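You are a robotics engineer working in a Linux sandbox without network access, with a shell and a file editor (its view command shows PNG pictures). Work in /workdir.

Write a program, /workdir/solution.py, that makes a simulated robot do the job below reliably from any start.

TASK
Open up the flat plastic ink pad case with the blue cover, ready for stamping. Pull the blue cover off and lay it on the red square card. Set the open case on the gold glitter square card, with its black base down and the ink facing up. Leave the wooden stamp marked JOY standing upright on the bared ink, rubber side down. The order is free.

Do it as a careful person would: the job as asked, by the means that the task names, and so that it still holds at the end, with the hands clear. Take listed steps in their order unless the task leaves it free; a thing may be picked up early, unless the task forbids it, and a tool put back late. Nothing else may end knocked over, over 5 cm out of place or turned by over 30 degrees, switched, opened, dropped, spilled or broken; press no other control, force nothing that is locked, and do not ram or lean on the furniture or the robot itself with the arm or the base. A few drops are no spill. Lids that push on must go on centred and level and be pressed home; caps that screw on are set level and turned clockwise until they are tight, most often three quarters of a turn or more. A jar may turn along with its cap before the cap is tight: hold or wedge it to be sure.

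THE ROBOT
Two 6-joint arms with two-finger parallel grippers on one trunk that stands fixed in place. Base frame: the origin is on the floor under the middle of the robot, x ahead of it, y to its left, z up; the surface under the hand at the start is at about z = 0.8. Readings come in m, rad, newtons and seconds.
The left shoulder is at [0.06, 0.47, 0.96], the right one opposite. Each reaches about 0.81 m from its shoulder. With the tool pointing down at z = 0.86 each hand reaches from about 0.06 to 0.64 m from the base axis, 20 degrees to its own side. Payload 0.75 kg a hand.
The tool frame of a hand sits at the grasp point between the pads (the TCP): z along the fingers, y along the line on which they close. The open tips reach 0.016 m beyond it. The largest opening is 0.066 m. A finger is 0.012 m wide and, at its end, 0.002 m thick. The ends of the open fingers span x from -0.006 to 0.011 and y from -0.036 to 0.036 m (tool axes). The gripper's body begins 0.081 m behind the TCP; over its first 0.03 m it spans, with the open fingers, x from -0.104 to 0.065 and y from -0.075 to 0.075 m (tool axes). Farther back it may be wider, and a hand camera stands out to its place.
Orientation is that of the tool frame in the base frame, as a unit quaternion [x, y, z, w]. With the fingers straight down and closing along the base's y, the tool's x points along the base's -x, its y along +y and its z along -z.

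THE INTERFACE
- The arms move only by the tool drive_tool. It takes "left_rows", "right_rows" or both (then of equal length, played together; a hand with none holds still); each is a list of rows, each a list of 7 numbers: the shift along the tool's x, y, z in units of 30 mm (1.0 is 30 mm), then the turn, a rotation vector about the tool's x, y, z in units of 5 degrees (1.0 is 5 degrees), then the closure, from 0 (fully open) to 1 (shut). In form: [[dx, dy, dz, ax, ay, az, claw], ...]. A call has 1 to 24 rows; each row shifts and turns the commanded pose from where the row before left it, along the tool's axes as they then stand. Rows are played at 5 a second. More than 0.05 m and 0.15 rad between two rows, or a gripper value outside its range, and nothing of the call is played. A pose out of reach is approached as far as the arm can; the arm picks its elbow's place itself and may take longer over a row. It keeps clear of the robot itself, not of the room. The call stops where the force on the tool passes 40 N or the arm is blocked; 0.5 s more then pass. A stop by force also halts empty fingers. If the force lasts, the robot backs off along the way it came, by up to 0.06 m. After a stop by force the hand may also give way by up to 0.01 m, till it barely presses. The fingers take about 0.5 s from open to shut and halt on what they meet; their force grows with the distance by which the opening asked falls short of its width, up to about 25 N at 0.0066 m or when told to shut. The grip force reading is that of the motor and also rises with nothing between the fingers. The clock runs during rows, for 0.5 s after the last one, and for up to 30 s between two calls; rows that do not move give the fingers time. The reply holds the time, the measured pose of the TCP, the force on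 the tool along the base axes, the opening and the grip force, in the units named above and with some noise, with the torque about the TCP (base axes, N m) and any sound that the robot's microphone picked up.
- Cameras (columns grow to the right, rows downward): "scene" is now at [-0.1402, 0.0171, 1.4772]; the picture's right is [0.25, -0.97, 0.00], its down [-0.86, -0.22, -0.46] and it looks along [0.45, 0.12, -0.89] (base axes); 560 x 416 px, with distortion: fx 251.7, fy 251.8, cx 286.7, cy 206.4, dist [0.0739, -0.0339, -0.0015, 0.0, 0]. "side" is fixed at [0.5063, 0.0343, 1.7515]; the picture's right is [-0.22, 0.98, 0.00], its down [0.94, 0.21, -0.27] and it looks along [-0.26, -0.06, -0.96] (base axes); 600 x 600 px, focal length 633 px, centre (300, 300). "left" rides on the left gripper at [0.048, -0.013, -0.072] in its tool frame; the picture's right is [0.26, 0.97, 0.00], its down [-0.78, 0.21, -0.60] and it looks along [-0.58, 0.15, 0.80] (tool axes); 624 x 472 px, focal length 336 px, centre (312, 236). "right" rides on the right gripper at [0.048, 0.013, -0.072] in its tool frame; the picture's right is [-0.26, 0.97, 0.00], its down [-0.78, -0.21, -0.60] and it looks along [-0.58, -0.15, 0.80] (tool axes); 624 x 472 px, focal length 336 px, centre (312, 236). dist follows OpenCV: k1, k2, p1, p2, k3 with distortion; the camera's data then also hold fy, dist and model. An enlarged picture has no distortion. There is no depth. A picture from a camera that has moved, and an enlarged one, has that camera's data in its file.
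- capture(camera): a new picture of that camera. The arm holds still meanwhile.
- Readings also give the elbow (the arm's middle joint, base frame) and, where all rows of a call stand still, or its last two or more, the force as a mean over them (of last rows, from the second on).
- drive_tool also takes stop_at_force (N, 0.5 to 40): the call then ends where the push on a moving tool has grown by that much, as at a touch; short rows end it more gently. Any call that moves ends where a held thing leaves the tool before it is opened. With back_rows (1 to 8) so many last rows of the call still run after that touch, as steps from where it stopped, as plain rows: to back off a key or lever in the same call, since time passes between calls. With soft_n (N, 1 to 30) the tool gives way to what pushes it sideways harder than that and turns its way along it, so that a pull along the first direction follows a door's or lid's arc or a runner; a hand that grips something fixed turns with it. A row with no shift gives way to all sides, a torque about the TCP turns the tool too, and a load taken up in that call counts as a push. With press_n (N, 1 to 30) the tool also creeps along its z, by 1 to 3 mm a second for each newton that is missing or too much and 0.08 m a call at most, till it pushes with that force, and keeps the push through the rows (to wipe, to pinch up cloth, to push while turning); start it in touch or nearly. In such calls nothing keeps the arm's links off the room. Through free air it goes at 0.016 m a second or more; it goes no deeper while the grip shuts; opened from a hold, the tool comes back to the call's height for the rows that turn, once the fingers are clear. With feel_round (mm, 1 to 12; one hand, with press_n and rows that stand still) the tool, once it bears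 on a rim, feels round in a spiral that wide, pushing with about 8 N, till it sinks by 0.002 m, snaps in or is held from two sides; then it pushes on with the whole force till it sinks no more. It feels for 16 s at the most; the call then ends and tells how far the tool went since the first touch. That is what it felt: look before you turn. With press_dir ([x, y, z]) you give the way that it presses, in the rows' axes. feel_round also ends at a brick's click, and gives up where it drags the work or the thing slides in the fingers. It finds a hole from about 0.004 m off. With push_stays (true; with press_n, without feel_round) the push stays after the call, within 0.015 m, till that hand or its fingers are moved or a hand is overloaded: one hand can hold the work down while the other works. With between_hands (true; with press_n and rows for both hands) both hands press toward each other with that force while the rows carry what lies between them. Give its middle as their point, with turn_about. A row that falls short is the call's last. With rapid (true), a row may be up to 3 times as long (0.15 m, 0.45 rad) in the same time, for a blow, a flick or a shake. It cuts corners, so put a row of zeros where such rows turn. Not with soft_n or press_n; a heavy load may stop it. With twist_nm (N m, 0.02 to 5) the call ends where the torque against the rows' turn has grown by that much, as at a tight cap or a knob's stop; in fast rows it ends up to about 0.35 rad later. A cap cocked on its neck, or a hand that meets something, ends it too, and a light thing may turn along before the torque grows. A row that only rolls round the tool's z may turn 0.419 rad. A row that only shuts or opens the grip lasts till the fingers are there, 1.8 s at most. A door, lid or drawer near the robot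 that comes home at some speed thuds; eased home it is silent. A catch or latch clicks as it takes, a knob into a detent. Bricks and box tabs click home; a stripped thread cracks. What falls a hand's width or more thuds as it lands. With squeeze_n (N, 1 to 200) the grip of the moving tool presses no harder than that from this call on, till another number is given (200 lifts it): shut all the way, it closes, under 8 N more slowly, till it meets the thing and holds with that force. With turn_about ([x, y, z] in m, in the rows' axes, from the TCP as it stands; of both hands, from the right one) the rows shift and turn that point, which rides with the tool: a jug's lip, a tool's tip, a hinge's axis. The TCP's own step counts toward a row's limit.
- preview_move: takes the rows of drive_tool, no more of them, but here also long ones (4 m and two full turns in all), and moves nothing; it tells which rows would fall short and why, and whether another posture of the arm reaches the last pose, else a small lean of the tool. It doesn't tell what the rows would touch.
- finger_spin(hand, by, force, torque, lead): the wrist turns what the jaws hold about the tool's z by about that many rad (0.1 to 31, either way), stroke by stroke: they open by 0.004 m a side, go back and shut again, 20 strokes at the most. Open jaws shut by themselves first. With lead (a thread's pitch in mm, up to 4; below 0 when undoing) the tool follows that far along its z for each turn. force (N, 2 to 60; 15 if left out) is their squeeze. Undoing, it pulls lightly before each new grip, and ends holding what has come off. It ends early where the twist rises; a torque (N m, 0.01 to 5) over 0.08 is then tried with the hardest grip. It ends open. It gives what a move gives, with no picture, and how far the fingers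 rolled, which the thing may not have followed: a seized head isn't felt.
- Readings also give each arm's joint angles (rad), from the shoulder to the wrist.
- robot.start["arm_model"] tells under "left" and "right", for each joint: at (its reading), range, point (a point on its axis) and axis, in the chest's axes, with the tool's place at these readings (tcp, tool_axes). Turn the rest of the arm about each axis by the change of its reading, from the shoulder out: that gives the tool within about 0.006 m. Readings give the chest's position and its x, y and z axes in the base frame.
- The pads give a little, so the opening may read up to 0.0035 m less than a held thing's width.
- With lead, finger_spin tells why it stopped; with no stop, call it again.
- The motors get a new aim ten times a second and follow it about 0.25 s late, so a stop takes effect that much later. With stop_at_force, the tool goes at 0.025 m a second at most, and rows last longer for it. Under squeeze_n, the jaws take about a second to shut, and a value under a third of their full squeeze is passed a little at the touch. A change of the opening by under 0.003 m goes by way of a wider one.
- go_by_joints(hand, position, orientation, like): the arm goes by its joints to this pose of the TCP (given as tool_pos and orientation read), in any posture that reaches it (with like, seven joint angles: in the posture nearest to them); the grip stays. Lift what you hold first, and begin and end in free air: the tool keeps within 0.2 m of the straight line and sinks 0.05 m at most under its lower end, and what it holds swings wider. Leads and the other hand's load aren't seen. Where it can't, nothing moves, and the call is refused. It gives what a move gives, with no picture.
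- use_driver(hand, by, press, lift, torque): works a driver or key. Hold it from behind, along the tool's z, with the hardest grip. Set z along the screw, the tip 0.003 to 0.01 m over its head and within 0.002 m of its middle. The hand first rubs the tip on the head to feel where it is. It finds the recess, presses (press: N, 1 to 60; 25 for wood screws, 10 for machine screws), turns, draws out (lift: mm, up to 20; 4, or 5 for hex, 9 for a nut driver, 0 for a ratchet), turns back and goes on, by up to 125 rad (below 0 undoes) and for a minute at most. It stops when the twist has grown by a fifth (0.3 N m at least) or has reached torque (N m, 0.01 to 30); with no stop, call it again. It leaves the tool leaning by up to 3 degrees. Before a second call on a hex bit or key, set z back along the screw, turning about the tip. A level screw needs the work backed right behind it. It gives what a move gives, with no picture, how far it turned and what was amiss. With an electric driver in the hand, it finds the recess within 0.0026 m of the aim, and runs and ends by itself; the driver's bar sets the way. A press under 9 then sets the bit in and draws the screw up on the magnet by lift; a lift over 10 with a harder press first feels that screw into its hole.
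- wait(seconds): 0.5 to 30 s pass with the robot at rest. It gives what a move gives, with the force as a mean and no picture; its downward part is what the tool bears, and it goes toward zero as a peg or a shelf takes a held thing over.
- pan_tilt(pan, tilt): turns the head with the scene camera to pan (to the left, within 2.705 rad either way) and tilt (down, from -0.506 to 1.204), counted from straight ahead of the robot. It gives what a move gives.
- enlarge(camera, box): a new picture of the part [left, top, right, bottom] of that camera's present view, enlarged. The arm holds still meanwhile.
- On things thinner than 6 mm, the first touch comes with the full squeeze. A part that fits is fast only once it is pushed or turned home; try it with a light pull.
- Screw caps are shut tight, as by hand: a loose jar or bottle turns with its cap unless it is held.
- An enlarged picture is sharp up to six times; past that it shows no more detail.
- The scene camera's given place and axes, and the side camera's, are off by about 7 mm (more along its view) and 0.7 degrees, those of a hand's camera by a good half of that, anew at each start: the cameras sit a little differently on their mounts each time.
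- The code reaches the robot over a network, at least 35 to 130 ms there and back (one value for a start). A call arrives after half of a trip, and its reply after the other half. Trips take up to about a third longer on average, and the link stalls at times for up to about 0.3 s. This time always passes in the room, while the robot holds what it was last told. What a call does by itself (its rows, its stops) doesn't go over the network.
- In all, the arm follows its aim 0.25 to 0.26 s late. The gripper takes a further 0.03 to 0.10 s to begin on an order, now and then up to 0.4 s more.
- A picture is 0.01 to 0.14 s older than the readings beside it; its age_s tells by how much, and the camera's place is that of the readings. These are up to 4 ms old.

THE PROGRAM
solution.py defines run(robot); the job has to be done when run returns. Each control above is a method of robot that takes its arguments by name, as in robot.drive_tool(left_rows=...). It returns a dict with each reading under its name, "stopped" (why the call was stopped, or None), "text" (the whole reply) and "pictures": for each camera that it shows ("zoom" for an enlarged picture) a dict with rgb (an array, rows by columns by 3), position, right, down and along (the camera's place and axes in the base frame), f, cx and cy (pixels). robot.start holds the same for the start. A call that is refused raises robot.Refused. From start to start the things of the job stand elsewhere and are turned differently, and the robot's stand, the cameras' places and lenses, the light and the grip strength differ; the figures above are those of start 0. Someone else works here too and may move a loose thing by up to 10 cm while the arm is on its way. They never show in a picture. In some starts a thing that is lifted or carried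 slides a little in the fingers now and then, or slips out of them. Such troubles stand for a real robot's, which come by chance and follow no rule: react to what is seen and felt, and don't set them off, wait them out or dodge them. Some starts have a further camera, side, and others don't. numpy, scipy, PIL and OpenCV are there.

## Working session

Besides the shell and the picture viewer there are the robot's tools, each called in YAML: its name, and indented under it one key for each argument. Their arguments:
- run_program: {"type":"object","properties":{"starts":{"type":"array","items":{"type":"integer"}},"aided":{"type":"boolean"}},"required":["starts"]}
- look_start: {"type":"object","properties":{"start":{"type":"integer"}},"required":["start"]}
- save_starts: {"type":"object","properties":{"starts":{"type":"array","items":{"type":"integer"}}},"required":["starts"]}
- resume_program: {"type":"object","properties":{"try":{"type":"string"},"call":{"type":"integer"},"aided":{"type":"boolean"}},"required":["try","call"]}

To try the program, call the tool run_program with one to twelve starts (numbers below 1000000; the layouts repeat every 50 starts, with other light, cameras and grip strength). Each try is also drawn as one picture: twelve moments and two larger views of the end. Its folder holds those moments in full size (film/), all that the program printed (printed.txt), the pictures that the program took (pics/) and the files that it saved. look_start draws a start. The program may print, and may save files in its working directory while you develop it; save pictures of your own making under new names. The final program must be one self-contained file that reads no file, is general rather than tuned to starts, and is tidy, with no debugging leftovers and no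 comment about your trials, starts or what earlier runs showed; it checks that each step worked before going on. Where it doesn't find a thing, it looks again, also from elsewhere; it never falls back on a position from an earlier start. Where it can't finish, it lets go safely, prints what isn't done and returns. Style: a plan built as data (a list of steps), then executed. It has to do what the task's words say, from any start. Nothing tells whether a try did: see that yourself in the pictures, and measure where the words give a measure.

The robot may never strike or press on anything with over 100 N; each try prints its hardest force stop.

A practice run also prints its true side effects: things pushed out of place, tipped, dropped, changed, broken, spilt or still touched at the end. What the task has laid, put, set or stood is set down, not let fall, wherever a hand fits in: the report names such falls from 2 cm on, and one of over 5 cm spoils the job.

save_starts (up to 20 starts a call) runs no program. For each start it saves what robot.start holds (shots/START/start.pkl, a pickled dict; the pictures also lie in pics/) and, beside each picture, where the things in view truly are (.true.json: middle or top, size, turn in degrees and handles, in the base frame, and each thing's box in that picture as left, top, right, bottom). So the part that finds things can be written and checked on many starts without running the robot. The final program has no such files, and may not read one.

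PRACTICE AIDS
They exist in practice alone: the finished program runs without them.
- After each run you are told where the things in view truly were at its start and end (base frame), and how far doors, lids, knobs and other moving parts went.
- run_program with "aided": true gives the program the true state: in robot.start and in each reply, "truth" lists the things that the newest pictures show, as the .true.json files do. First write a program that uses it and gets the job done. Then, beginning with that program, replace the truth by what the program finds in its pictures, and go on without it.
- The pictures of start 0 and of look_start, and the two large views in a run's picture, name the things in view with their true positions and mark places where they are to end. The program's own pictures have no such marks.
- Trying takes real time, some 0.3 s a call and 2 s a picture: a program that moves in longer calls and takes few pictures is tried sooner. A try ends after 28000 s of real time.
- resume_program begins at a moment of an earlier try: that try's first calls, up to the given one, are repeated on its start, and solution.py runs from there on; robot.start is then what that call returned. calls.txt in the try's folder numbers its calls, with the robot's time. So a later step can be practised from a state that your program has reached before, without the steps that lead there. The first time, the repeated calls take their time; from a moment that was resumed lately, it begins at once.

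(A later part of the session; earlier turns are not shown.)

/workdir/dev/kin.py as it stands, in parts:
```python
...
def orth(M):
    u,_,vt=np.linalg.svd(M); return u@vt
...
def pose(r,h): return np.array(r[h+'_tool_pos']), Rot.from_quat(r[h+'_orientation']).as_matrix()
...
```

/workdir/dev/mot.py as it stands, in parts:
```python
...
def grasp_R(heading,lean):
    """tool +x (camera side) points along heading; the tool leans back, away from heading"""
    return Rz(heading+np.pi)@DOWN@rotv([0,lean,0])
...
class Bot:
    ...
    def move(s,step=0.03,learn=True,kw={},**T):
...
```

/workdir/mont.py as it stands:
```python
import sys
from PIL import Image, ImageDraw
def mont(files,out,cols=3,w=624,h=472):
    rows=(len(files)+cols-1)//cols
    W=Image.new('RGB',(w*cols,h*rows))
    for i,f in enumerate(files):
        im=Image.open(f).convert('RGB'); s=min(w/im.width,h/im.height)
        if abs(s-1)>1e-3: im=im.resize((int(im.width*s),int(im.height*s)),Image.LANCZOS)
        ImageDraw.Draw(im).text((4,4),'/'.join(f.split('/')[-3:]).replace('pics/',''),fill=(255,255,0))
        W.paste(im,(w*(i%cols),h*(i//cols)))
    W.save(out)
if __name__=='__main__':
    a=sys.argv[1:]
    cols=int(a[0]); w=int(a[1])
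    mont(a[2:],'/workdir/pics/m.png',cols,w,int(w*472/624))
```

run_program:
  starts: [3,6,12]
  aided: true

```text
start 3: the program ran to its end; ended at 39 s after 43 calls; force stops 0; side effects: none; picture: runs/010_start3/film.png
truly, at the start (base frame, m): blue ink pad middle [0.42, 0.07, 0.807], turned -90.0 degrees; red square card middle [0.316, 0.133, 0.8], turned 150.0 degrees; gold glitter card middle [0.335, -0.088, 0.8], turned -1.0 degrees; joy stamp middle [0.44, -0.168, 0.813], turned -102.0 degrees; blue ink pad lid middle [0.42, 0.07, 0.812], turned -90.0 degrees; small acrylic block middle [0.562, 0.042, 0.809], turned -75.0 degrees; medium silver snowflake middle [0.577, 0.052, 0.804], turned -88.0 degrees; large acrylic block middle [0.505, 0.325, 0.806], turned -82.0 degrees; glue nozzle middle [0.617, 0.062, 0.816], turned -5.0 degrees; small silver snowflake middle [0.619, 0.083, 0.804], turned -67.0 degrees; white card panel middle [0.618, 0.045, 0.804], turned -129.0 degrees; fine-tip glue bottle middle [0.614, 0.022, 0.816], turned -5.0 degrees; grid paper pad middle [0.624, 0.039, 0.802], turned -90.0 degrees; large silver snowflake middle [0.634, 0.016, 0.804], turned -33.0 degrees; teal sparkle pen middle [0.477, -0.315, 0.806], turned 92.0 degrees; cream note card middle [0.605, 0.325, 0.8], turned -87.0 degrees
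truly, at the end (base frame, m): blue ink pad middle [0.42, 0.07, 0.807], turned -90.0 degrees; red square card middle [0.316, 0.133, 0.8], turned 150.0 degrees; gold glitter card middle [0.335, -0.088, 0.8], turned -1.0 degrees; joy stamp middle [0.44, -0.168, 0.813], turned -102.0 degrees; teal sparkle pen middle [0.477, -0.315, 0.806], turned 92.0 degrees; silver sparkle pen middle [0.514, -0.318, 0.806], turned 95.0 degrees; gold sparkle pen middle [0.551, -0.322, 0.806], turned 98.0 degrees; wax picker middle [0.585, -0.297, 0.804], turned -3.0 degrees; teal pen cap middle [0.479, -0.37, 0.806], turned 92.0 degrees; silver pen cap middle [0.519, -0.374, 0.806], turned 95.0 degrees; large acrylic block middle [0.505, 0.325, 0.806], turned -82.0 degrees; blue ink pad lid middle [0.42, 0.07, 0.812], turned -90.0 degrees; gold pen cap middle [0.558, -0.377, 0.806], turned 98.0 degrees; small acrylic block middle [0.562, 0.042, 0.809], turned -75.0 degrees; fine-tip glue bottle middle [0.614, 0.022, 0.816], turned -5.0 degrees; medium silver snowflake middle [0.577, 0.052, 0.804], turned -88.0 degrees

start 6: the program ran to its end; ended at 43 s after 43 calls; force stops 0; side effects: none; picture: runs/010_start6/film.png
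truly, at the start (base frame, m): blue ink pad middle [0.42, 0.07, 0.807], turned -90.0 degrees; red square card middle [0.385, 0.193, 0.8], turned -109.0 degrees; gold glitter card middle [0.295, -0.109, 0.8], turned -54.0 degrees; joy stamp middle [0.307, -0.222, 0.813], turned 103.0 degrees; teal sparkle pen middle [0.477, -0.315, 0.806], turned 92.0 degrees; teal pen cap middle [0.479, -0.37, 0.806], turned 92.0 degrees; silver sparkle pen middle [0.514, -0.318, 0.806], turned 95.0 degrees; blue ink pad lid middle [0.42, 0.07, 0.812], turned -90.0 degrees; silver pen cap middle [0.519, -0.374, 0.806], turned 95.0 degrees; gold sparkle pen middle [0.551, -0.322, 0.806], turned 98.0 degrees; gold pen cap middle [0.558, -0.377, 0.806], turned 98.0 degrees; medium snowflake die middle [0.495, -0.475, 0.8], turned -90.0 degrees; wax picker middle [0.585, -0.297, 0.804], turned -3.0 degrees; small acrylic block middle [0.562, 0.042, 0.809], turned -75.0 degrees; medium silver snowflake middle [0.577, 0.052, 0.804], turned -88.0 degrees; die press crank middle [0.597, -0.595, 0.926], turned to 0.0 degrees (shut 0.0, open 1440.0)
truly, at the end (base frame, m): blue ink pad middle [0.42, 0.07, 0.807], turned -90.0 degrees; red square card middle [0.385, 0.193, 0.8], turned -109.0 degrees; gold glitter card middle [0.295, -0.109, 0.8], turned -54.0 degrees; joy stamp middle [0.382, -0.243, 0.813], turned 114.0 degrees; teal sparkle pen middle [0.477, -0.315, 0.806], turned 92.0 degrees; large acrylic block middle [0.505, 0.325, 0.806], turned -82.0 degrees; silver sparkle pen middle [0.514, -0.318, 0.806], turned 95.0 degrees; teal pen cap middle [0.479, -0.37, 0.806], turned 92.0 degrees; blue ink pad lid middle [0.42, 0.07, 0.812], turned -90.0 degrees; gold sparkle pen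 middle [0.551, -0.322, 0.806], turned 98.0 degrees; silver pen cap middle [0.519, -0.374, 0.806], turned 95.0 degrees; wax picker middle [0.585, -0.297, 0.804], turned -3.0 degrees; white background card middle [0.52, 0.45, 0.8], turned -94.0 degrees; gold pen cap middle [0.558, -0.377, 0.806], turned 98.0 degrees; cream note card middle [0.605, 0.325, 0.8], turned -87.0 degrees; medium snowflake die middle [0.495, -0.475, 0.8], turned -90.0 degrees
truly, parts that move: die press crank turns from 0 (shut) to 1440 (open) degrees: 0 at the start, 0 to 0 on the way, 0 at the end

start 12: the program ran to its end; ended at 42 s after 43 calls; force stops 0; side effects: none; picture: runs/010_start12/film.png
truly, at the start (base frame, m): blue ink pad middle [0.42, 0.07, 0.807], turned -90.0 degrees; red square card middle [0.391, 0.248, 0.8], turned -125.0 degrees; gold glitter card middle [0.369, -0.055, 0.8], turned -40.0 degrees; joy stamp middle [0.339, -0.16, 0.813], turned -151.0 degrees; blue ink pad lid middle [0.42, 0.07, 0.812], turned -90.0 degrees; small acrylic block middle [0.562, 0.042, 0.809], turned -75.0 degrees; medium silver snowflake middle [0.577, 0.053, 0.804], turned -88.0 degrees; fine-tip glue bottle middle [0.614, 0.022, 0.816], turned -5.0 degrees; glue nozzle middle [0.617, 0.062, 0.816], turned -5.0 degrees; white card panel middle [0.618, 0.045, 0.804], turned -129.0 degrees; small silver snowflake middle [0.619, 0.083, 0.804], turned -67.0 degrees; grid paper pad middle [0.624, 0.039, 0.802], turned -90.0 degrees; large silver snowflake middle [0.634, 0.016, 0.804], turned -33.0 degrees; large acrylic block middle [0.505, 0.325, 0.806], turned -82.0 degrees; teal sparkle pen middle [0.477, -0.314, 0.806], turned 92.0 degrees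; silver sparkle pen middle [0.514, -0.318, 0.806], turned 95.0 degrees
truly, at the end (base frame, m): blue ink pad middle [0.42, 0.07, 0.807], turned -90.0 degrees; red square card middle [0.391, 0.248, 0.8], turned -125.0 degrees; gold glitter card middle [0.369, -0.055, 0.8], turned -40.0 degrees; joy stamp middle [0.339, -0.16, 0.813], turned -151.0 degrees; teal sparkle pen middle [0.477, -0.314, 0.806], turned 92.0 degrees; large acrylic block middle [0.505, 0.325, 0.806], turned -82.0 degrees; silver sparkle pen middle [0.514, -0.318, 0.806], turned 95.0 degrees; blue ink pad lid middle [0.42, 0.07, 0.812], turned -90.0 degrees; teal pen cap middle [0.479, -0.37, 0.806], turned 92.0 degrees; gold sparkle pen middle [0.551, -0.322, 0.806], turned 98.0 degrees; silver pen cap middle [0.519, -0.374, 0.806], turned 95.0 degrees; wax picker middle [0.585, -0.297, 0.804], turned -3.0 degrees; white background card middle [0.52, 0.45, 0.8], turned -94.0 degrees; cream note card middle [0.605, 0.325, 0.8], turned -87.0 degrees; small acrylic block middle [0.562, 0.042, 0.809], turned -75.0 degrees; gold pen cap middle [0.558, -0.377, 0.806], turned 98.0 degrees
```

```bash
cd /workdir/runs; A=($(ls 010_start3/pics/*right.png)); B=($(ls 010_start12/pics/*right.png)); Z=$(ls 010_start3/pics/*zoom.png);  C=($(ls 010_start12/pics/*left.png)); python3 ../mont.py 3 624 ${A[3]} ${A[4]} ${B[4]} ${B[5]} $Z ${C[1]}
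```

```text
(no output)
```

View /workdir/pics/m.png

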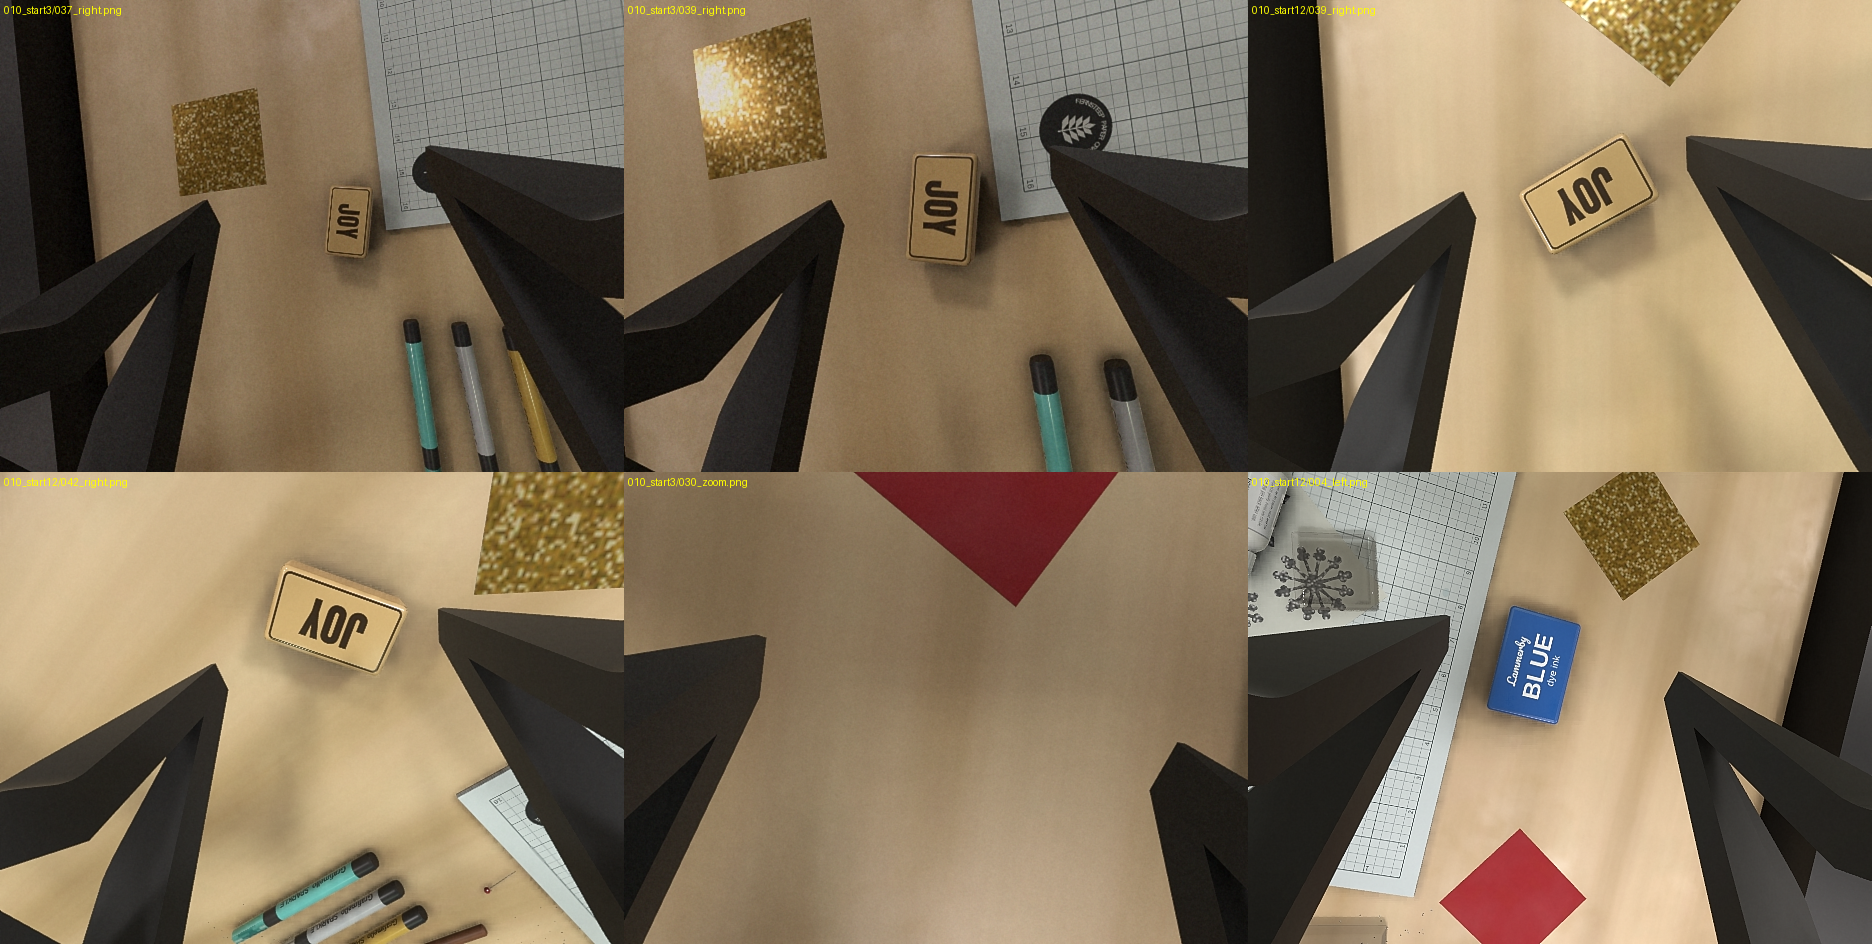

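```bash
cd /workdir/dev; cat > fing.py <<'E'
from kin import *
import cv2, glob
from scipy.optimize import least_squares
from scipy.ndimage import map_coordinates, gaussian_filter
np.set_printoptions(precision=2,suppress=True,linewidth=200)
data=[]  # (set id, hand, rgb, opening)
mounts={'left':[],'right':[]}
def mount(pic,r,h):
    p,R=pose(r,h); return R.T@(pic['position']-p), R.T@np.array([pic['right'],pic['down'],pic['along']]).T
for n in range(20):
    s=pickle.load(open(f'../shots/{n}/start.pkl','rb'))
    for h in mounts:
        pic=s['pictures'][h]; m=mount(pic,s,h); mounts[h].append(m)
        data.append(((n,h),h,pic,s[h+'_opening'],m))
for n in (3,6,12):
    T,st,log=pickle.load(open(f'../runs/010_start{n}/log.pkl','rb'))
    for tag,h,pic,r in log:
        if tag=='fing': data.append(((n,h),h,pic,r[h+'_opening'],mount(pic,r,h)))
for h in mounts:
    t=np.array([m[0] for m in mounts[h]])*1000; R=np.array([m[1] for m in mounts[h]])
    print(h,t.mean(0),t.std(0)); print(np.array2string(R.mean(0).T,precision=4),R.std(0).max())
print([ (d[2]['f']) for d in data[:40]], [d[3] for d in data[40:]])
pickle.dump(data,open('fing.pkl','wb'))
E
python3 fing.py
```

```text
left [ 48.56 -13.08 -72.89] [0.75 0.59 0.22]
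[[ 0.2559  0.9667 -0.0006]
 [-0.7759  0.205  -0.5966]
 [-0.5766  0.1532  0.8025]] 0.0012281347788717179
right [ 48.31  12.64 -72.93] [0.39 0.27 0.12]
[[-0.2566  0.9665 -0.0003]
 [-0.7758 -0.2061 -0.5963]
 [-0.5764 -0.1528  0.8027]] 0.0012609813397741446
[335.6, 335.6, 335.6, 335.6, 335.6, 335.6, 335.6, 335.6, 335.6, 335.6, 335.6, 335.6, 335.6, 335.6, 335.6, 335.6, 335.6, 335.6, 335.6, 335.6, 335.6, 335.6, 335.6, 335.6, 335.6, 335.6, 335.6, 335.6, 335.6, 335.6, 335.6, 335.6, 335.6, 335.6, 335.6, 335.6, 335.6, 335.6, 335.6, 335.6] [0.066, 0.0499, 0.026, 0.066, 0.0499, 0.026, 0.066, 0.0659, 0.0499, 0.0259, 0.0659, 0.0499, 0.0259, 0.0659, 0.0661, 0.0499, 0.0261, 0.0661, 0.0499, 0.0261, 0.0661]
```

```bash
cd /workdir/dev; cat > fing2.py <<'E'
from kin import *
import cv2
from scipy.optimize import least_squares
from scipy.ndimage import map_coordinates, gaussian_filter
np.set_printoptions(precision=2,suppress=True,linewidth=200)
data=pickle.load(open('fing.pkl','rb'))
RC=orth(np.array([[0.2563,0.9666,0],[-0.7759,0.2056,-0.5964],[-0.5765,0.153,0.8026]]).T); TC=np.array([48.4,-12.9,-72.9])
f=335.6
def proj(P,t):
    d=(P-TC-t)@RC; return np.c_[312+f*d[:,0]/d[:,2],236+f*d[:,1]/d[:,2]]
def unproj(uv,y):
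    d=RC@np.array([(uv[0]-312)/f,(uv[1]-236)/f,1]); return TC+d*(y-TC[1])/d[1]
# per finger: U (up the upper edge), A, B, L (down the lower edge); y measured from the jaw's face
M=np.array([[unproj(p,y) for p,y in (((100,156),-42),((202,145),-34),((201,177),-33),((150,275),-33))],
            [unproj(p,y) for p,y in (((520,254),42),((431,200),34),((416,227),33),((440,335),33))]])
M[0,:,1]+=33; M[1,:,1]-=33
print(M)
def outline(M,t,op):
    out=[]
    for k,sg in enumerate((-1,1)):
        uv=proj(M[k]+[0,sg*op*500,0],t)
        for e in range(3):
            a,b=uv[e],uv[e+1]; d=(b-a)/np.linalg.norm(b-a); n=np.array([d[1],-d[0]])*(-sg)
            s=np.linspace(0.2,0.8,6) if e==1 else np.linspace(0.08,0.92,14)
            out.append((k,e,a+np.outer(s,b-a),n))
    return out
def edges(g,pts,n,w):
    s=np.arange(-w,w+0.01,0.25); P=pts[:,None,:]+s[None,:,None]*n
    v=map_coordinates(g,[P[...,1]-0.5,P[...,0]-0.5],order=1,mode='nearest'); d=np.gradient(v,axis=1)
    i=d.argmax(1); out=[]
    for r,j in enumerate(i):
        lo,hi=max(j-6,0),min(j+7,len(s)); wv=np.maximum(d[r,lo:hi]-0.3*d[r,j],0); out.append((s[lo:hi]*wv).sum()/max(wv.sum(),1e-9))
    return np.array(out),d.max(1)*4
sets=sorted({d[0] for d in data}); T=np.zeros((len(sets),3))
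G=[]
for sid,h,pic,op,m in data:
    g=pic['rgb'].astype(float).mean(2); g=g if h=='left' else g[:,::-1]
    G.append(gaussian_filter(g,0.8))
for it,w in enumerate((16,8,4,3,3)):
    obs=[]
    for (sid,h,pic,op,m),g in zip(data,G):
        if it==0 and op<0.06: continue
        i=sets.index(sid)
        for k,e,pts,n in outline(M,T[i],op):
            o,st=edges(g,pts,n,w*(2 if it==1 and op<0.06 else 1)); ok=st>6
            obs.append((i,op,k,e,(pts+o[:,None]*n)[ok]))
    M0=M.copy()
    def res(x):
        Mx=x[:24].reshape(2,4,3); Tx=x[24:].reshape(-1,3); r=[]; cache={}
        for i,op,k,e,p in obs:
            if (i,op,k) not in cache: cache[i,op,k]=proj(Mx[k]+[0,(2*k-1)*op*500,0],Tx[i])
            a,b=cache[i,op,k][e:e+2]; d=(b-a)/np.linalg.norm(b-a); r.append((p-a)@[d[1],-d[0]])
        return np.concatenate(r+[Tx.ravel()/5,Tx.mean(0)*20,(Mx-M0).ravel()*(0.3 if it else 1)])
    x=least_squares(res,np.r_[M.ravel(),T.ravel()],loss='soft_l1',max_nfev=12).x
    M=x[:24].reshape(2,4,3); T=x[24:].reshape(-1,3); r=res(x)
    print(it,np.median(np.abs(r)),np.percentile(np.abs(r),90))
print(M); print(T.std(0)); print(T[:12])
pickle.dump((M,dict(zip(sets,T))),open('fingM.pkl','wb'))
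E
time python3 fing2.py
```

```text
[[[ 16.62  -9.   -18.63]
  [  5.16  -1.    19.74]
  [ -3.59  -0.    16.99]
  [ -6.43   0.   -22.03]]

 [[ 15.36   9.   -17.46]
  [  8.55   1.    12.92]
  [ -0.51   0.    11.17]
  [ -7.38   0.   -23.5 ]]]
0 0.5407940602038612 4.28604106001909
1 0.40241631037207626 1.7918033356677134
2 0.2608730536984276 0.8895034723099612
3 0.2639682765714872 0.8968706860674146
4 0.2643198937166892 0.9307267981281588
[[[ 14.49 -16.53 -16.59]
  [  8.8    0.53  16.86]
  [ -1.2    0.81  15.75]
  [-15.32  -3.13 -20.07]]

 [[ 14.58  15.78 -15.14]
  [  8.6    0.42  16.42]
  [ -1.81   0.45  16.5 ]
  [-16.09   4.72 -20.84]]]
[2.67 2.27 3.26]
[[-3.64  3.03 -0.5 ]
 [ 0.21  0.84  0.4 ]
 [-0.04 -0.71  2.45]
 [-0.85 -0.33 -1.24]
 [-5.8  -1.13  8.7 ]
 [-4.91 -1.85 -2.11]
 [ 3.37 -4.64 -0.62]
 [ 2.37  1.65 -0.16]
 [ 3.6   3.63 -0.8 ]
 [-0.42 -4.56 -0.31]
 [ 1.96 -3.81 -0.78]
 [ 1.18 -0.19 -0.8 ]]
real	0m33.185s
user	0m40.036s
sys	0m0.266s
```

```bash
cd /workdir/dev; cat > rect.py <<'E'
from kin import *
import cv2
T,st,log=pickle.load(open('../runs/010_start12/log.pkl','rb'))
pic=[l for l in log if l[0]=='stamp'][1][2]
im=pic['rgb']; big=cv2.resize(im[120:270,260:430],None,fx=5,fy=5,interpolation=cv2.INTER_CUBIC)
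g=cv2.cvtColor(im,cv2.COLOR_RGB2GRAY)
m=(g<150).astype(np.uint8); m[:120]=0;m[270:]=0;m[:,:260]=0;m[:,430:]=0
cs,_=cv2.findContours(m,cv2.RETR_EXTERNAL,cv2.CHAIN_APPROX_NONE); c=max(cs,key=cv2.contourArea)
r=cv2.minAreaRect(c); print(r)
R=np.array([pic['right'],pic['down'],pic['along']]).T
def top(pic,c,yaw,z,w,h,res):
    R=np.array([pic['right'],pic['down'],pic['along']]).T
    u,v=np.meshgrid((np.arange(w/res)+.5)*res-w/2,h/2-(np.arange(h/res)+.5)*res)
    P=np.dstack([c[0]+u*np.cos(yaw)-v*np.sin(yaw),c[1]+u*np.sin(yaw)+v*np.cos(yaw),0*u+z]); d=(P-pic['position'])@R
    return cv2.remap(pic['rgb'],(pic['cx']-.5+pic['f']*d[...,0]/d[...,2]).astype('f4'),(pic['cy']-.5+pic['f']*d[...,1]/d[...,2]).astype('f4'),cv2.INTER_CUBIC)
def hit(uv,z):
    d=R@[(uv[0]+.5-312)/335.6,(uv[1]+.5-236)/335.6,1]; return pic['position']+d*(z-pic['position'][2])/d[2]
P=np.array([hit(p,0.826) for p in c[:,0]]); r=cv2.minAreaRect((P[:,:2]*1000).astype('f4')); print(r,T['joy stamp'])
yaw=np.radians(r[2]+(90 if r[1][0]<r[1][1] else 0))
a=top(pic,np.array(r[0])/1000,yaw+np.pi,0.826,0.06,0.04,0.0001)
for x in range(0,600,50): a[:8,x]=[255,0,0]; a[-8:,x]=[255,0,0]
for y in range(0,400,50): a[y,:8]=[255,0,0]; a[y,-8:]=[255,0,0]
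T,st,log=pickle.load(open('../runs/010_start12/log.pkl','rb'))
pic=[l for l in log if l[0]=='case'][2][2]
b=cv2.resize(pic['rgb'][60:330,190:460],(600,600),interpolation=cv2.INTER_CUBIC)
W=np.zeros((600,1200,3),np.uint8); W[:400,:600]=a[:400,:600]; W[:,600:]=b
cv2.imwrite('../pics/m.png',W[...,::-1])
E
python3 rect.py
```

```text
((370.09588623046875, 206.73574829101562), (119.2734603881836, 187.15206909179688), 59.74356460571289)
((357.1421813964844, -165.30438232421875), (73.29064178466797, 47.39645767211914), 26.501110076904297) {'name': 'joy stamp', 'centre': [0.339, -0.16, 0.813], 'size': [0.05, 0.03, 0.026], 'yaw': -151.0, 'tilt': 0, 'foot_top_z': [0.8, 0.826]}
```

View /workdir/pics/m.png

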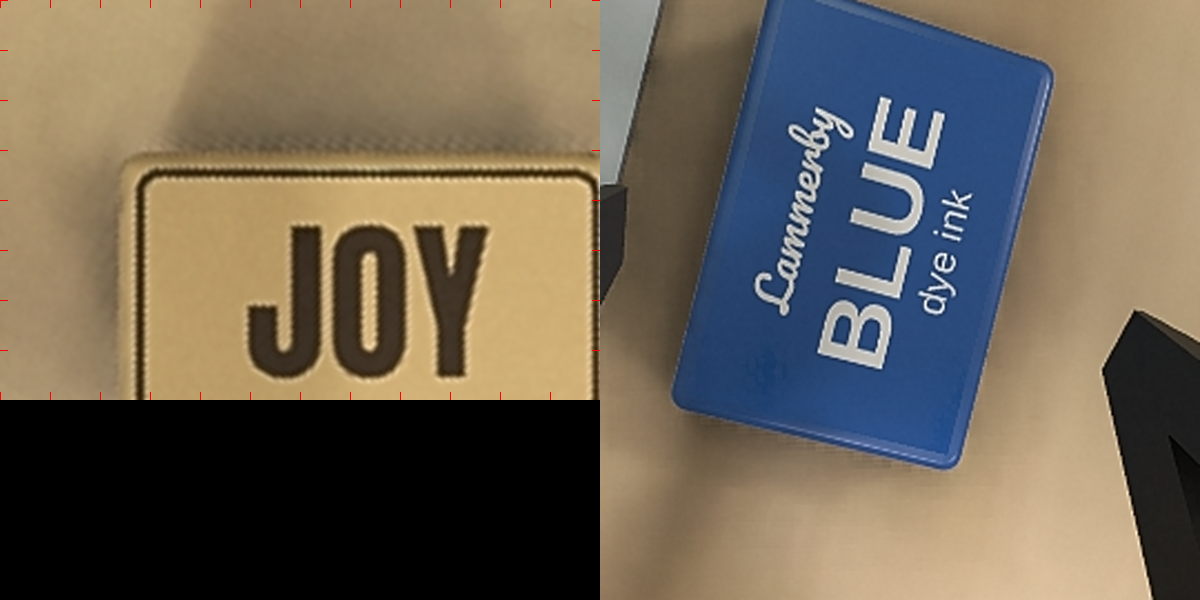

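```bash
cd /workdir; cat > solution.py <<'E'
import sys; sys.path.insert(0,'/workdir/dev')
from mot import *
def run(robot):
    b=Bot(robot); L,R=b.arm['left'],b.arm['right']
    b.move(left=(np.array([0.40,0.30,1.02]),grasp_R(np.radians(-90),np.radians(30))),right=(np.array([0.40,-0.30,1.02]),grasp_R(np.radians(90),np.radians(30))))
    r=robot.pan_tilt(pan=0,tilt=0.9); print(list(r['pictures']))
    c=robot.capture(camera='scene')['pictures']['scene']; log=[('full',c)]
    def box(P,hx,hy):
        Q=np.array([[P[0]+i*hx,P[1]+j*hy,0.8] for i in(-1,1) for j in (-1,1)])-c['position']
        u=c['cx']+c['f']*(Q@c['right'])/(Q@c['along']); v=c['cy']+c['f']*(Q@c['down'])/(Q@c['along'])
        return [int(u.min()),int(v.min()),int(u.max()),int(v.max())]
    T={}
    for y in (-0.27,0.03,0.33):
        x=robot.enlarge(camera='scene',box=box((0.39,y),0.2,0.2)); log.append(('tile',x['pictures']['zoom'])); print(x['text'],x['pictures']['zoom']['rgb'].shape)
        for t in x['truth']: T[t['name']]=t
    for h in ('left','right'): log.append((h,robot.capture(camera=h)['pictures'][h]))
    if abs(robot.start['left_tool_pos'][0]-0.3469)<1e-3:
        P=np.array([0.30,0.03,1.0]); d=P+[0,0,0.08]-c['position']; d/=np.linalg.norm(d)
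        x=np.array([0,-1.,0]); x-=d*(x@d); x/=np.linalg.norm(x); y=d; z=np.cross(x,y)
        if z[2]>0: y=-y; z=-z
        b.move(left=(P,np.array([x,y,z]).T))
        Q=L.p-L.R[:,2]*0.08-c['position']; u=c['cx']+c['f']*(Q@c['right'])/(Q@c['along']); v=c['cy']+c['f']*(Q@c['down'])/(Q@c['along'])
        x=robot.enlarge(camera='scene',box=[int(u-70),int(v-52),int(u+70),int(v+52)]); log.append(('hand',(x['pictures']['zoom'],L.p,L.R)))
    pickle.dump((T,log),open('log.pkl','wb'))
E
```

```text
(no output)
```

run_program:
  starts: [1,7,11,16]
  aided: true

```text
start 1: the program ran to its end; ended at 8 s after 10 calls; force stops 0; side effects: none; picture: runs/011_start1/film.png
truly, at the start (base frame, m): blue ink pad middle [0.42, 0.07, 0.807], turned -90.0 degrees; red square card middle [0.367, 0.188, 0.8], turned 31.0 degrees; gold glitter card middle [0.389, -0.075, 0.8], turned 138.0 degrees; joy stamp middle [0.291, -0.108, 0.813], turned 112.0 degrees; blue ink pad lid middle [0.42, 0.07, 0.812], turned -90.0 degrees; small acrylic block middle [0.562, 0.042, 0.809], turned -75.0 degrees; medium silver snowflake middle [0.577, 0.052, 0.804], turned -88.0 degrees; teal sparkle pen middle [0.477, -0.315, 0.806], turned 92.0 degrees; glue nozzle middle [0.617, 0.062, 0.816], turned -5.0 degrees; silver sparkle pen middle [0.514, -0.318, 0.806], turned 95.0 degrees; fine-tip glue bottle middle [0.614, 0.022, 0.816], turned -5.0 degrees; small silver snowflake middle [0.619, 0.083, 0.804], turned -67.0 degrees; white card panel middle [0.618, 0.045, 0.804], turned -129.0 degrees; grid paper pad middle [0.624, 0.039, 0.802], turned -90.0 degrees; teal pen cap middle [0.479, -0.37, 0.806], turned 92.0 degrees; large acrylic block middle [0.505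, 0.325, 0.806], turned -82.0 degrees
truly, at the end (base frame, m): blue ink pad middle [0.42, 0.07, 0.807], turned -90.0 degrees; red square card middle [0.367, 0.188, 0.8], turned 31.0 degrees; gold glitter card middle [0.389, -0.075, 0.8], turned 138.0 degrees; joy stamp middle [0.291, -0.108, 0.813], turned 112.0 degrees; blue ink pad lid middle [0.42, 0.07, 0.812], turned -90.0 degrees; teal sparkle pen middle [0.477, -0.315, 0.806], turned 92.0 degrees; teal pen cap middle [0.479, -0.37, 0.806], turned 92.0 degrees; silver sparkle pen middle [0.514, -0.318, 0.806], turned 95.0 degrees; silver pen cap middle [0.519, -0.374, 0.806], turned 95.0 degrees; gold sparkle pen middle [0.551, -0.322, 0.806], turned 98.0 degrees; gold pen cap middle [0.558, -0.377, 0.806], turned 98.0 degrees; red stopper pin middle [0.548, -0.195, 0.802], turned -165.0 degrees; wax picker middle [0.585, -0.297, 0.804], turned -3.0 degrees; medium snowflake die middle [0.495, -0.475, 0.8], turned -90.0 degrees; small acrylic block middle [0.562, 0.042, 0.809], turned -75.0 degrees; medium silver snowflake middle [0.577, 0.052, 0.804], turned -88.0 degrees
[]
3.88 times; it has an f, cx and cy of its own (414, 560, 3)
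3.96 times; it has an f, cx and cy of its own (414, 560, 3)
3.78 times; it has an f, cx and cy of its own (414, 560, 3)
IK fail left 0.11149504473937102

start 7: the program ran to its end; ended at 6 s after 8 calls; force stops 0; side effects: none; picture: runs/011_start7/film.png
truly, at the start (base frame, m): blue ink pad middle [0.47, 0.07, 0.807], turned -90.0 degrees; red square card middle [0.359, 0.229, 0.8], turned -127.0 degrees; gold glitter card middle [0.363, -0.014, 0.8], turned -120.0 degrees; joy stamp middle [0.454, -0.212, 0.813], turned 94.0 degrees; blue ink pad lid middle [0.47, 0.07, 0.812], turned -90.0 degrees; small acrylic block middle [0.612, 0.042, 0.809], turned -75.0 degrees; medium silver snowflake middle [0.627, 0.052, 0.804], turned -88.0 degrees; large acrylic block middle [0.555, 0.325, 0.806], turned -82.0 degrees; glue nozzle middle [0.667, 0.062, 0.816], turned -5.0 degrees; teal sparkle pen middle [0.527, -0.315, 0.806], turned 92.0 degrees; fine-tip glue bottle middle [0.664, 0.022, 0.816], turned -5.0 degrees; small silver snowflake middle [0.669, 0.083, 0.804], turned -67.0 degrees; white card panel middle [0.668, 0.045, 0.804], turned -129.0 degrees; grid paper pad middle [0.674, 0.039, 0.802], turned -90.0 degrees; silver sparkle pen middle [0.564, -0.318, 0.806], turned 95.0 degrees; large silver snowflake middle [0.684, 0.016, 0.804], turned -33.0 degrees
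truly, at the end (base frame, m): blue ink pad middle [0.47, 0.07, 0.807], turned -90.0 degrees; red square card middle [0.359, 0.229, 0.8], turned -127.0 degrees; gold glitter card middle [0.363, -0.014, 0.8], turned -120.0 degrees; joy stamp middle [0.454, -0.212, 0.813], turned 94.0 degrees; teal sparkle pen middle [0.527, -0.315, 0.806], turned 92.0 degrees; teal pen cap middle [0.529, -0.37, 0.806], turned 92.0 degrees; silver sparkle pen middle [0.564, -0.318, 0.806], turned 95.0 degrees; large acrylic block middle [0.555, 0.325, 0.806], turned -82.0 degrees; silver pen cap middle [0.569, -0.374, 0.806], turned 95.0 degrees; gold sparkle pen middle [0.601, -0.322, 0.806], turned 98.0 degrees; gold pen cap middle [0.608, -0.377, 0.806], turned 98.0 degrees; red stopper pin middle [0.598, -0.195, 0.802], turned -165.0 degrees; medium snowflake die middle [0.545, -0.475, 0.8], turned -90.0 degrees; wax picker middle [0.635, -0.297, 0.804], turned -3.0 degrees; white background card middle [0.57, 0.45, 0.8], turned -94.0 degrees; blue ink pad lid middle [0.47, 0.07, 0.812], turned -90.0 degrees
[]
4.42 times; it has an f, cx and cy of its own (414, 560, 3)
4.54 times; it has an f, cx and cy of its own (414, 560, 3)
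4.32 times; it has an f, cx and cy of its own (414, 560, 3)

start 11: the program ran to its end; ended at 6 s after 8 calls; force stops 0; side effects: none; picture: runs/011_start11/film.png
truly, at the start (base frame, m): blue ink pad middle [0.47, 0.12, 0.807], turned -90.0 degrees; red square card middle [0.346, 0.274, 0.8], turned -42.0 degrees; gold glitter card middle [0.467, -0.097, 0.8], turned 8.0 degrees; joy stamp middle [0.358, -0.058, 0.813], turned 8.0 degrees; blue ink pad lid middle [0.47, 0.12, 0.812], turned -90.0 degrees; small acrylic block middle [0.612, 0.092, 0.809], turned -75.0 degrees; large acrylic block middle [0.555, 0.375, 0.806], turned -82.0 degrees; medium silver snowflake middle [0.627, 0.102, 0.804], turned -88.0 degrees; teal sparkle pen middle [0.527, -0.265, 0.806], turned 92.0 degrees; glue nozzle middle [0.667, 0.112, 0.816], turned -5.0 degrees; small silver snowflake middle [0.669, 0.133, 0.804], turned -67.0 degrees; fine-tip glue bottle middle [0.664, 0.072, 0.816], turned -5.0 degrees; white card panel middle [0.668, 0.095, 0.804], turned -129.0 degrees; grid paper pad middle [0.674, 0.089, 0.802], turned -90.0 degrees; silver sparkle pen middle [0.564, -0.268, 0.806], turned 95.0 degrees; teal pen cap middle [0.529, -0.32, 0.806], turned 92.0 degrees
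truly, at the end (base frame, m): blue ink pad middle [0.47, 0.12, 0.807], turned -90.0 degrees; red square card middle [0.346, 0.274, 0.8], turned -42.0 degrees; gold glitter card middle [0.467, -0.097, 0.8], turned 8.0 degrees; joy stamp middle [0.358, -0.058, 0.813], turned 8.0 degrees; teal pen cap middle [0.529, -0.32, 0.806], turned 92.0 degrees; teal sparkle pen middle [0.527, -0.265, 0.806], turned 92.0 degrees; large acrylic block middle [0.555, 0.375, 0.806], turned -82.0 degrees; blue ink pad lid middle [0.47, 0.12, 0.812], turned -90.0 degrees; silver sparkle pen middle [0.564, -0.268, 0.806], turned 95.0 degrees; silver pen cap middle [0.569, -0.324, 0.806], turned 95.0 degrees; medium snowflake die middle [0.545, -0.425, 0.8], turned -90.0 degrees; gold sparkle pen middle [0.601, -0.272, 0.806], turned 98.0 degrees; gold pen cap middle [0.608, -0.327, 0.806], turned 98.0 degrees; wax picker middle [0.635, -0.247, 0.804], turned -3.0 degrees; white background card middle [0.57, 0.5, 0.8], turned -94.0 degrees; cream note card middle [0.655, 0.375, 0.8], turned -87.0 degrees
[]
4.19 times; it has an f, cx and cy of its own (414, 560, 3)
4.30 times; it has an f, cx and cy of its own (414, 560, 3)
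4.08 times; it has an f, cx and cy of its own (414, 560, 3)

start 16: the program ran to its end; ended at 6 s after 8 calls; force stops 0; side effects: none; picture: runs/011_start16/film.png
truly, at the start (base frame, m): blue ink pad middle [0.42, 0.17, 0.807], turned -90.0 degrees; red square card middle [0.38, 0.386, 0.8], turned -130.0 degrees; gold glitter card middle [0.381, 0.026, 0.8], turned -37.0 degrees; joy stamp middle [0.43, -0.182, 0.813], turned 129.0 degrees; blue ink pad lid middle [0.42, 0.17, 0.812], turned -90.0 degrees; teal sparkle pen middle [0.477, -0.214, 0.806], turned 92.0 degrees; silver sparkle pen middle [0.514, -0.218, 0.806], turned 95.0 degrees; teal pen cap middle [0.479, -0.27, 0.806], turned 92.0 degrees; small acrylic block middle [0.562, 0.142, 0.809], turned -75.0 degrees; gold sparkle pen middle [0.551, -0.222, 0.806], turned 98.0 degrees; medium silver snowflake middle [0.577, 0.153, 0.804], turned -88.0 degrees; silver pen cap middle [0.519, -0.274, 0.806], turned 95.0 degrees; wax picker middle [0.585, -0.197, 0.804], turned -3.0 degrees; fine-tip glue bottle middle [0.614, 0.122, 0.816], turned -5.0 degrees; glue nozzle middle [0.617, 0.162, 0.816], turned -5.0 degrees; gold pen cap middle [0.558, -0.277, 0.806], turned 98.0 degrees
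truly, at the end (base frame, m): blue ink pad middle [0.42, 0.17, 0.807], turned -90.0 degrees; red square card middle [0.38, 0.386, 0.8], turned -130.0 degrees; gold glitter card middle [0.381, 0.026, 0.8], turned -37.0 degrees; joy stamp middle [0.43, -0.182, 0.813], turned 129.0 degrees; teal pen cap middle [0.479, -0.27, 0.806], turned 92.0 degrees; blue ink pad lid middle [0.42, 0.17, 0.812], turned -90.0 degrees; silver pen cap middle [0.519, -0.274, 0.806], turned 95.0 degrees; teal sparkle pen middle [0.477, -0.214, 0.806], turned 92.0 degrees; medium snowflake die middle [0.495, -0.375, 0.8], turned -90.0 degrees; silver sparkle pen middle [0.514, -0.218, 0.806], turned 95.0 degrees; large acrylic block middle [0.505, 0.425, 0.806], turned -82.0 degrees; gold pen cap middle [0.558, -0.277, 0.806], turned 98.0 degrees; gold sparkle pen middle [0.551, -0.222, 0.806], turned 98.0 degrees; die press crank middle [0.597, -0.495, 0.926], turned to 0.0 degrees (shut 0.0, open 1440.0); wax picker middle [0.585, -0.197, 0.804], turned -3.0 degrees; small acrylic block middle [0.562, 0.142, 0.809], turned -75.0 degrees
truly, parts that move: die press crank turns from 0 (shut) to 1440 (open) degrees: 0 at the start, 0 to 0 on the way, 0 at the end
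[]
3.52 times; it has an f, cx and cy of its own (414, 560, 3)
3.63 times; it has an f, cx and cy of its own (414, 560, 3)
3.44 times; it has an f, cx and cy of its own (414, 560, 3)
```

```bash
cd /workdir/dev; cat > v1.py <<'E'
from kin import *
import cv2
def top(pic,c,z,hx,hy,res):
    R=np.array([pic['right'],pic['down'],pic['along']]).T
    x,y=np.meshgrid(c[0]+hx-np.arange(2*hx/res)*res,c[1]+hy-np.arange(2*hy/res)*res,indexing='ij')
    d=(np.dstack([x,y,0*x+z])-pic['position'])@R
    return cv2.remap(pic['rgb'],(pic['cx']-.5+pic['f']*d[...,0]/d[...,2]).astype('f4'),(pic['cy']-.5+pic['f']*d[...,1]/d[...,2]).astype('f4'),cv2.INTER_LINEAR)
rows=[]
for n in (16,11):
    T,log=pickle.load(open(f'../runs/011_start{n}/log.pkl','rb'))
    tiles=[top(p,(0.4,0.03),0.8,0.22,0.5,0.001) for t,p in log if t=='tile']
    rows.append(np.hstack([tiles[2][:,:350],tiles[1][:,350:650],tiles[0][:,650:]]))
T,log=pickle.load(open(f'../runs/011_start1/log.pkl','rb'))
pic,p,R=log[-1][1]; im=pic['rgb'].copy(); im=np.clip(im*2.0,0,255).astype(np.uint8); Rc=np.array([pic['right'],pic['down'],pic['along']]).T
def px(P):
    d=(P-pic['position'])@Rc; return (int(pic['cx']+pic['f']*d[0]/d[2]),int(pic['cy']+pic['f']*d[1]/d[2]))
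for x in np.arange(-0.12,0.081,0.02): cv2.line(im,px(p+R@[x,0,0.02]),px(p+R@[x,0,-0.2]),(255,0,0) if abs(x)<1e-6 else (0,200,0),1)
for z in np.arange(-0.2,0.021,0.02): cv2.line(im,px(p+R@[-0.12,0,z]),px(p+R@[0.08,0,z]),(255,0,0) if abs(z)<1e-6 else (0,200,0),1)
print(R)
W=np.zeros((880,1000+760,3),np.uint8); W[:,:1000]=np.vstack(rows)[:880,:1000]; im=cv2.resize(im,None,fx=1.35,fy=1.35); W[:im.shape[0],1000:1000+im.shape[1]]=im
cv2.imwrite('../pics/m.png',W[...,::-1])
E
python3 v1.py
```

```text
[[ 0.11728794 -0.73717737 -0.66544201]
 [-0.99253507 -0.06445642 -0.10353507]
 [ 0.0334317   0.67261795 -0.73923435]]
```

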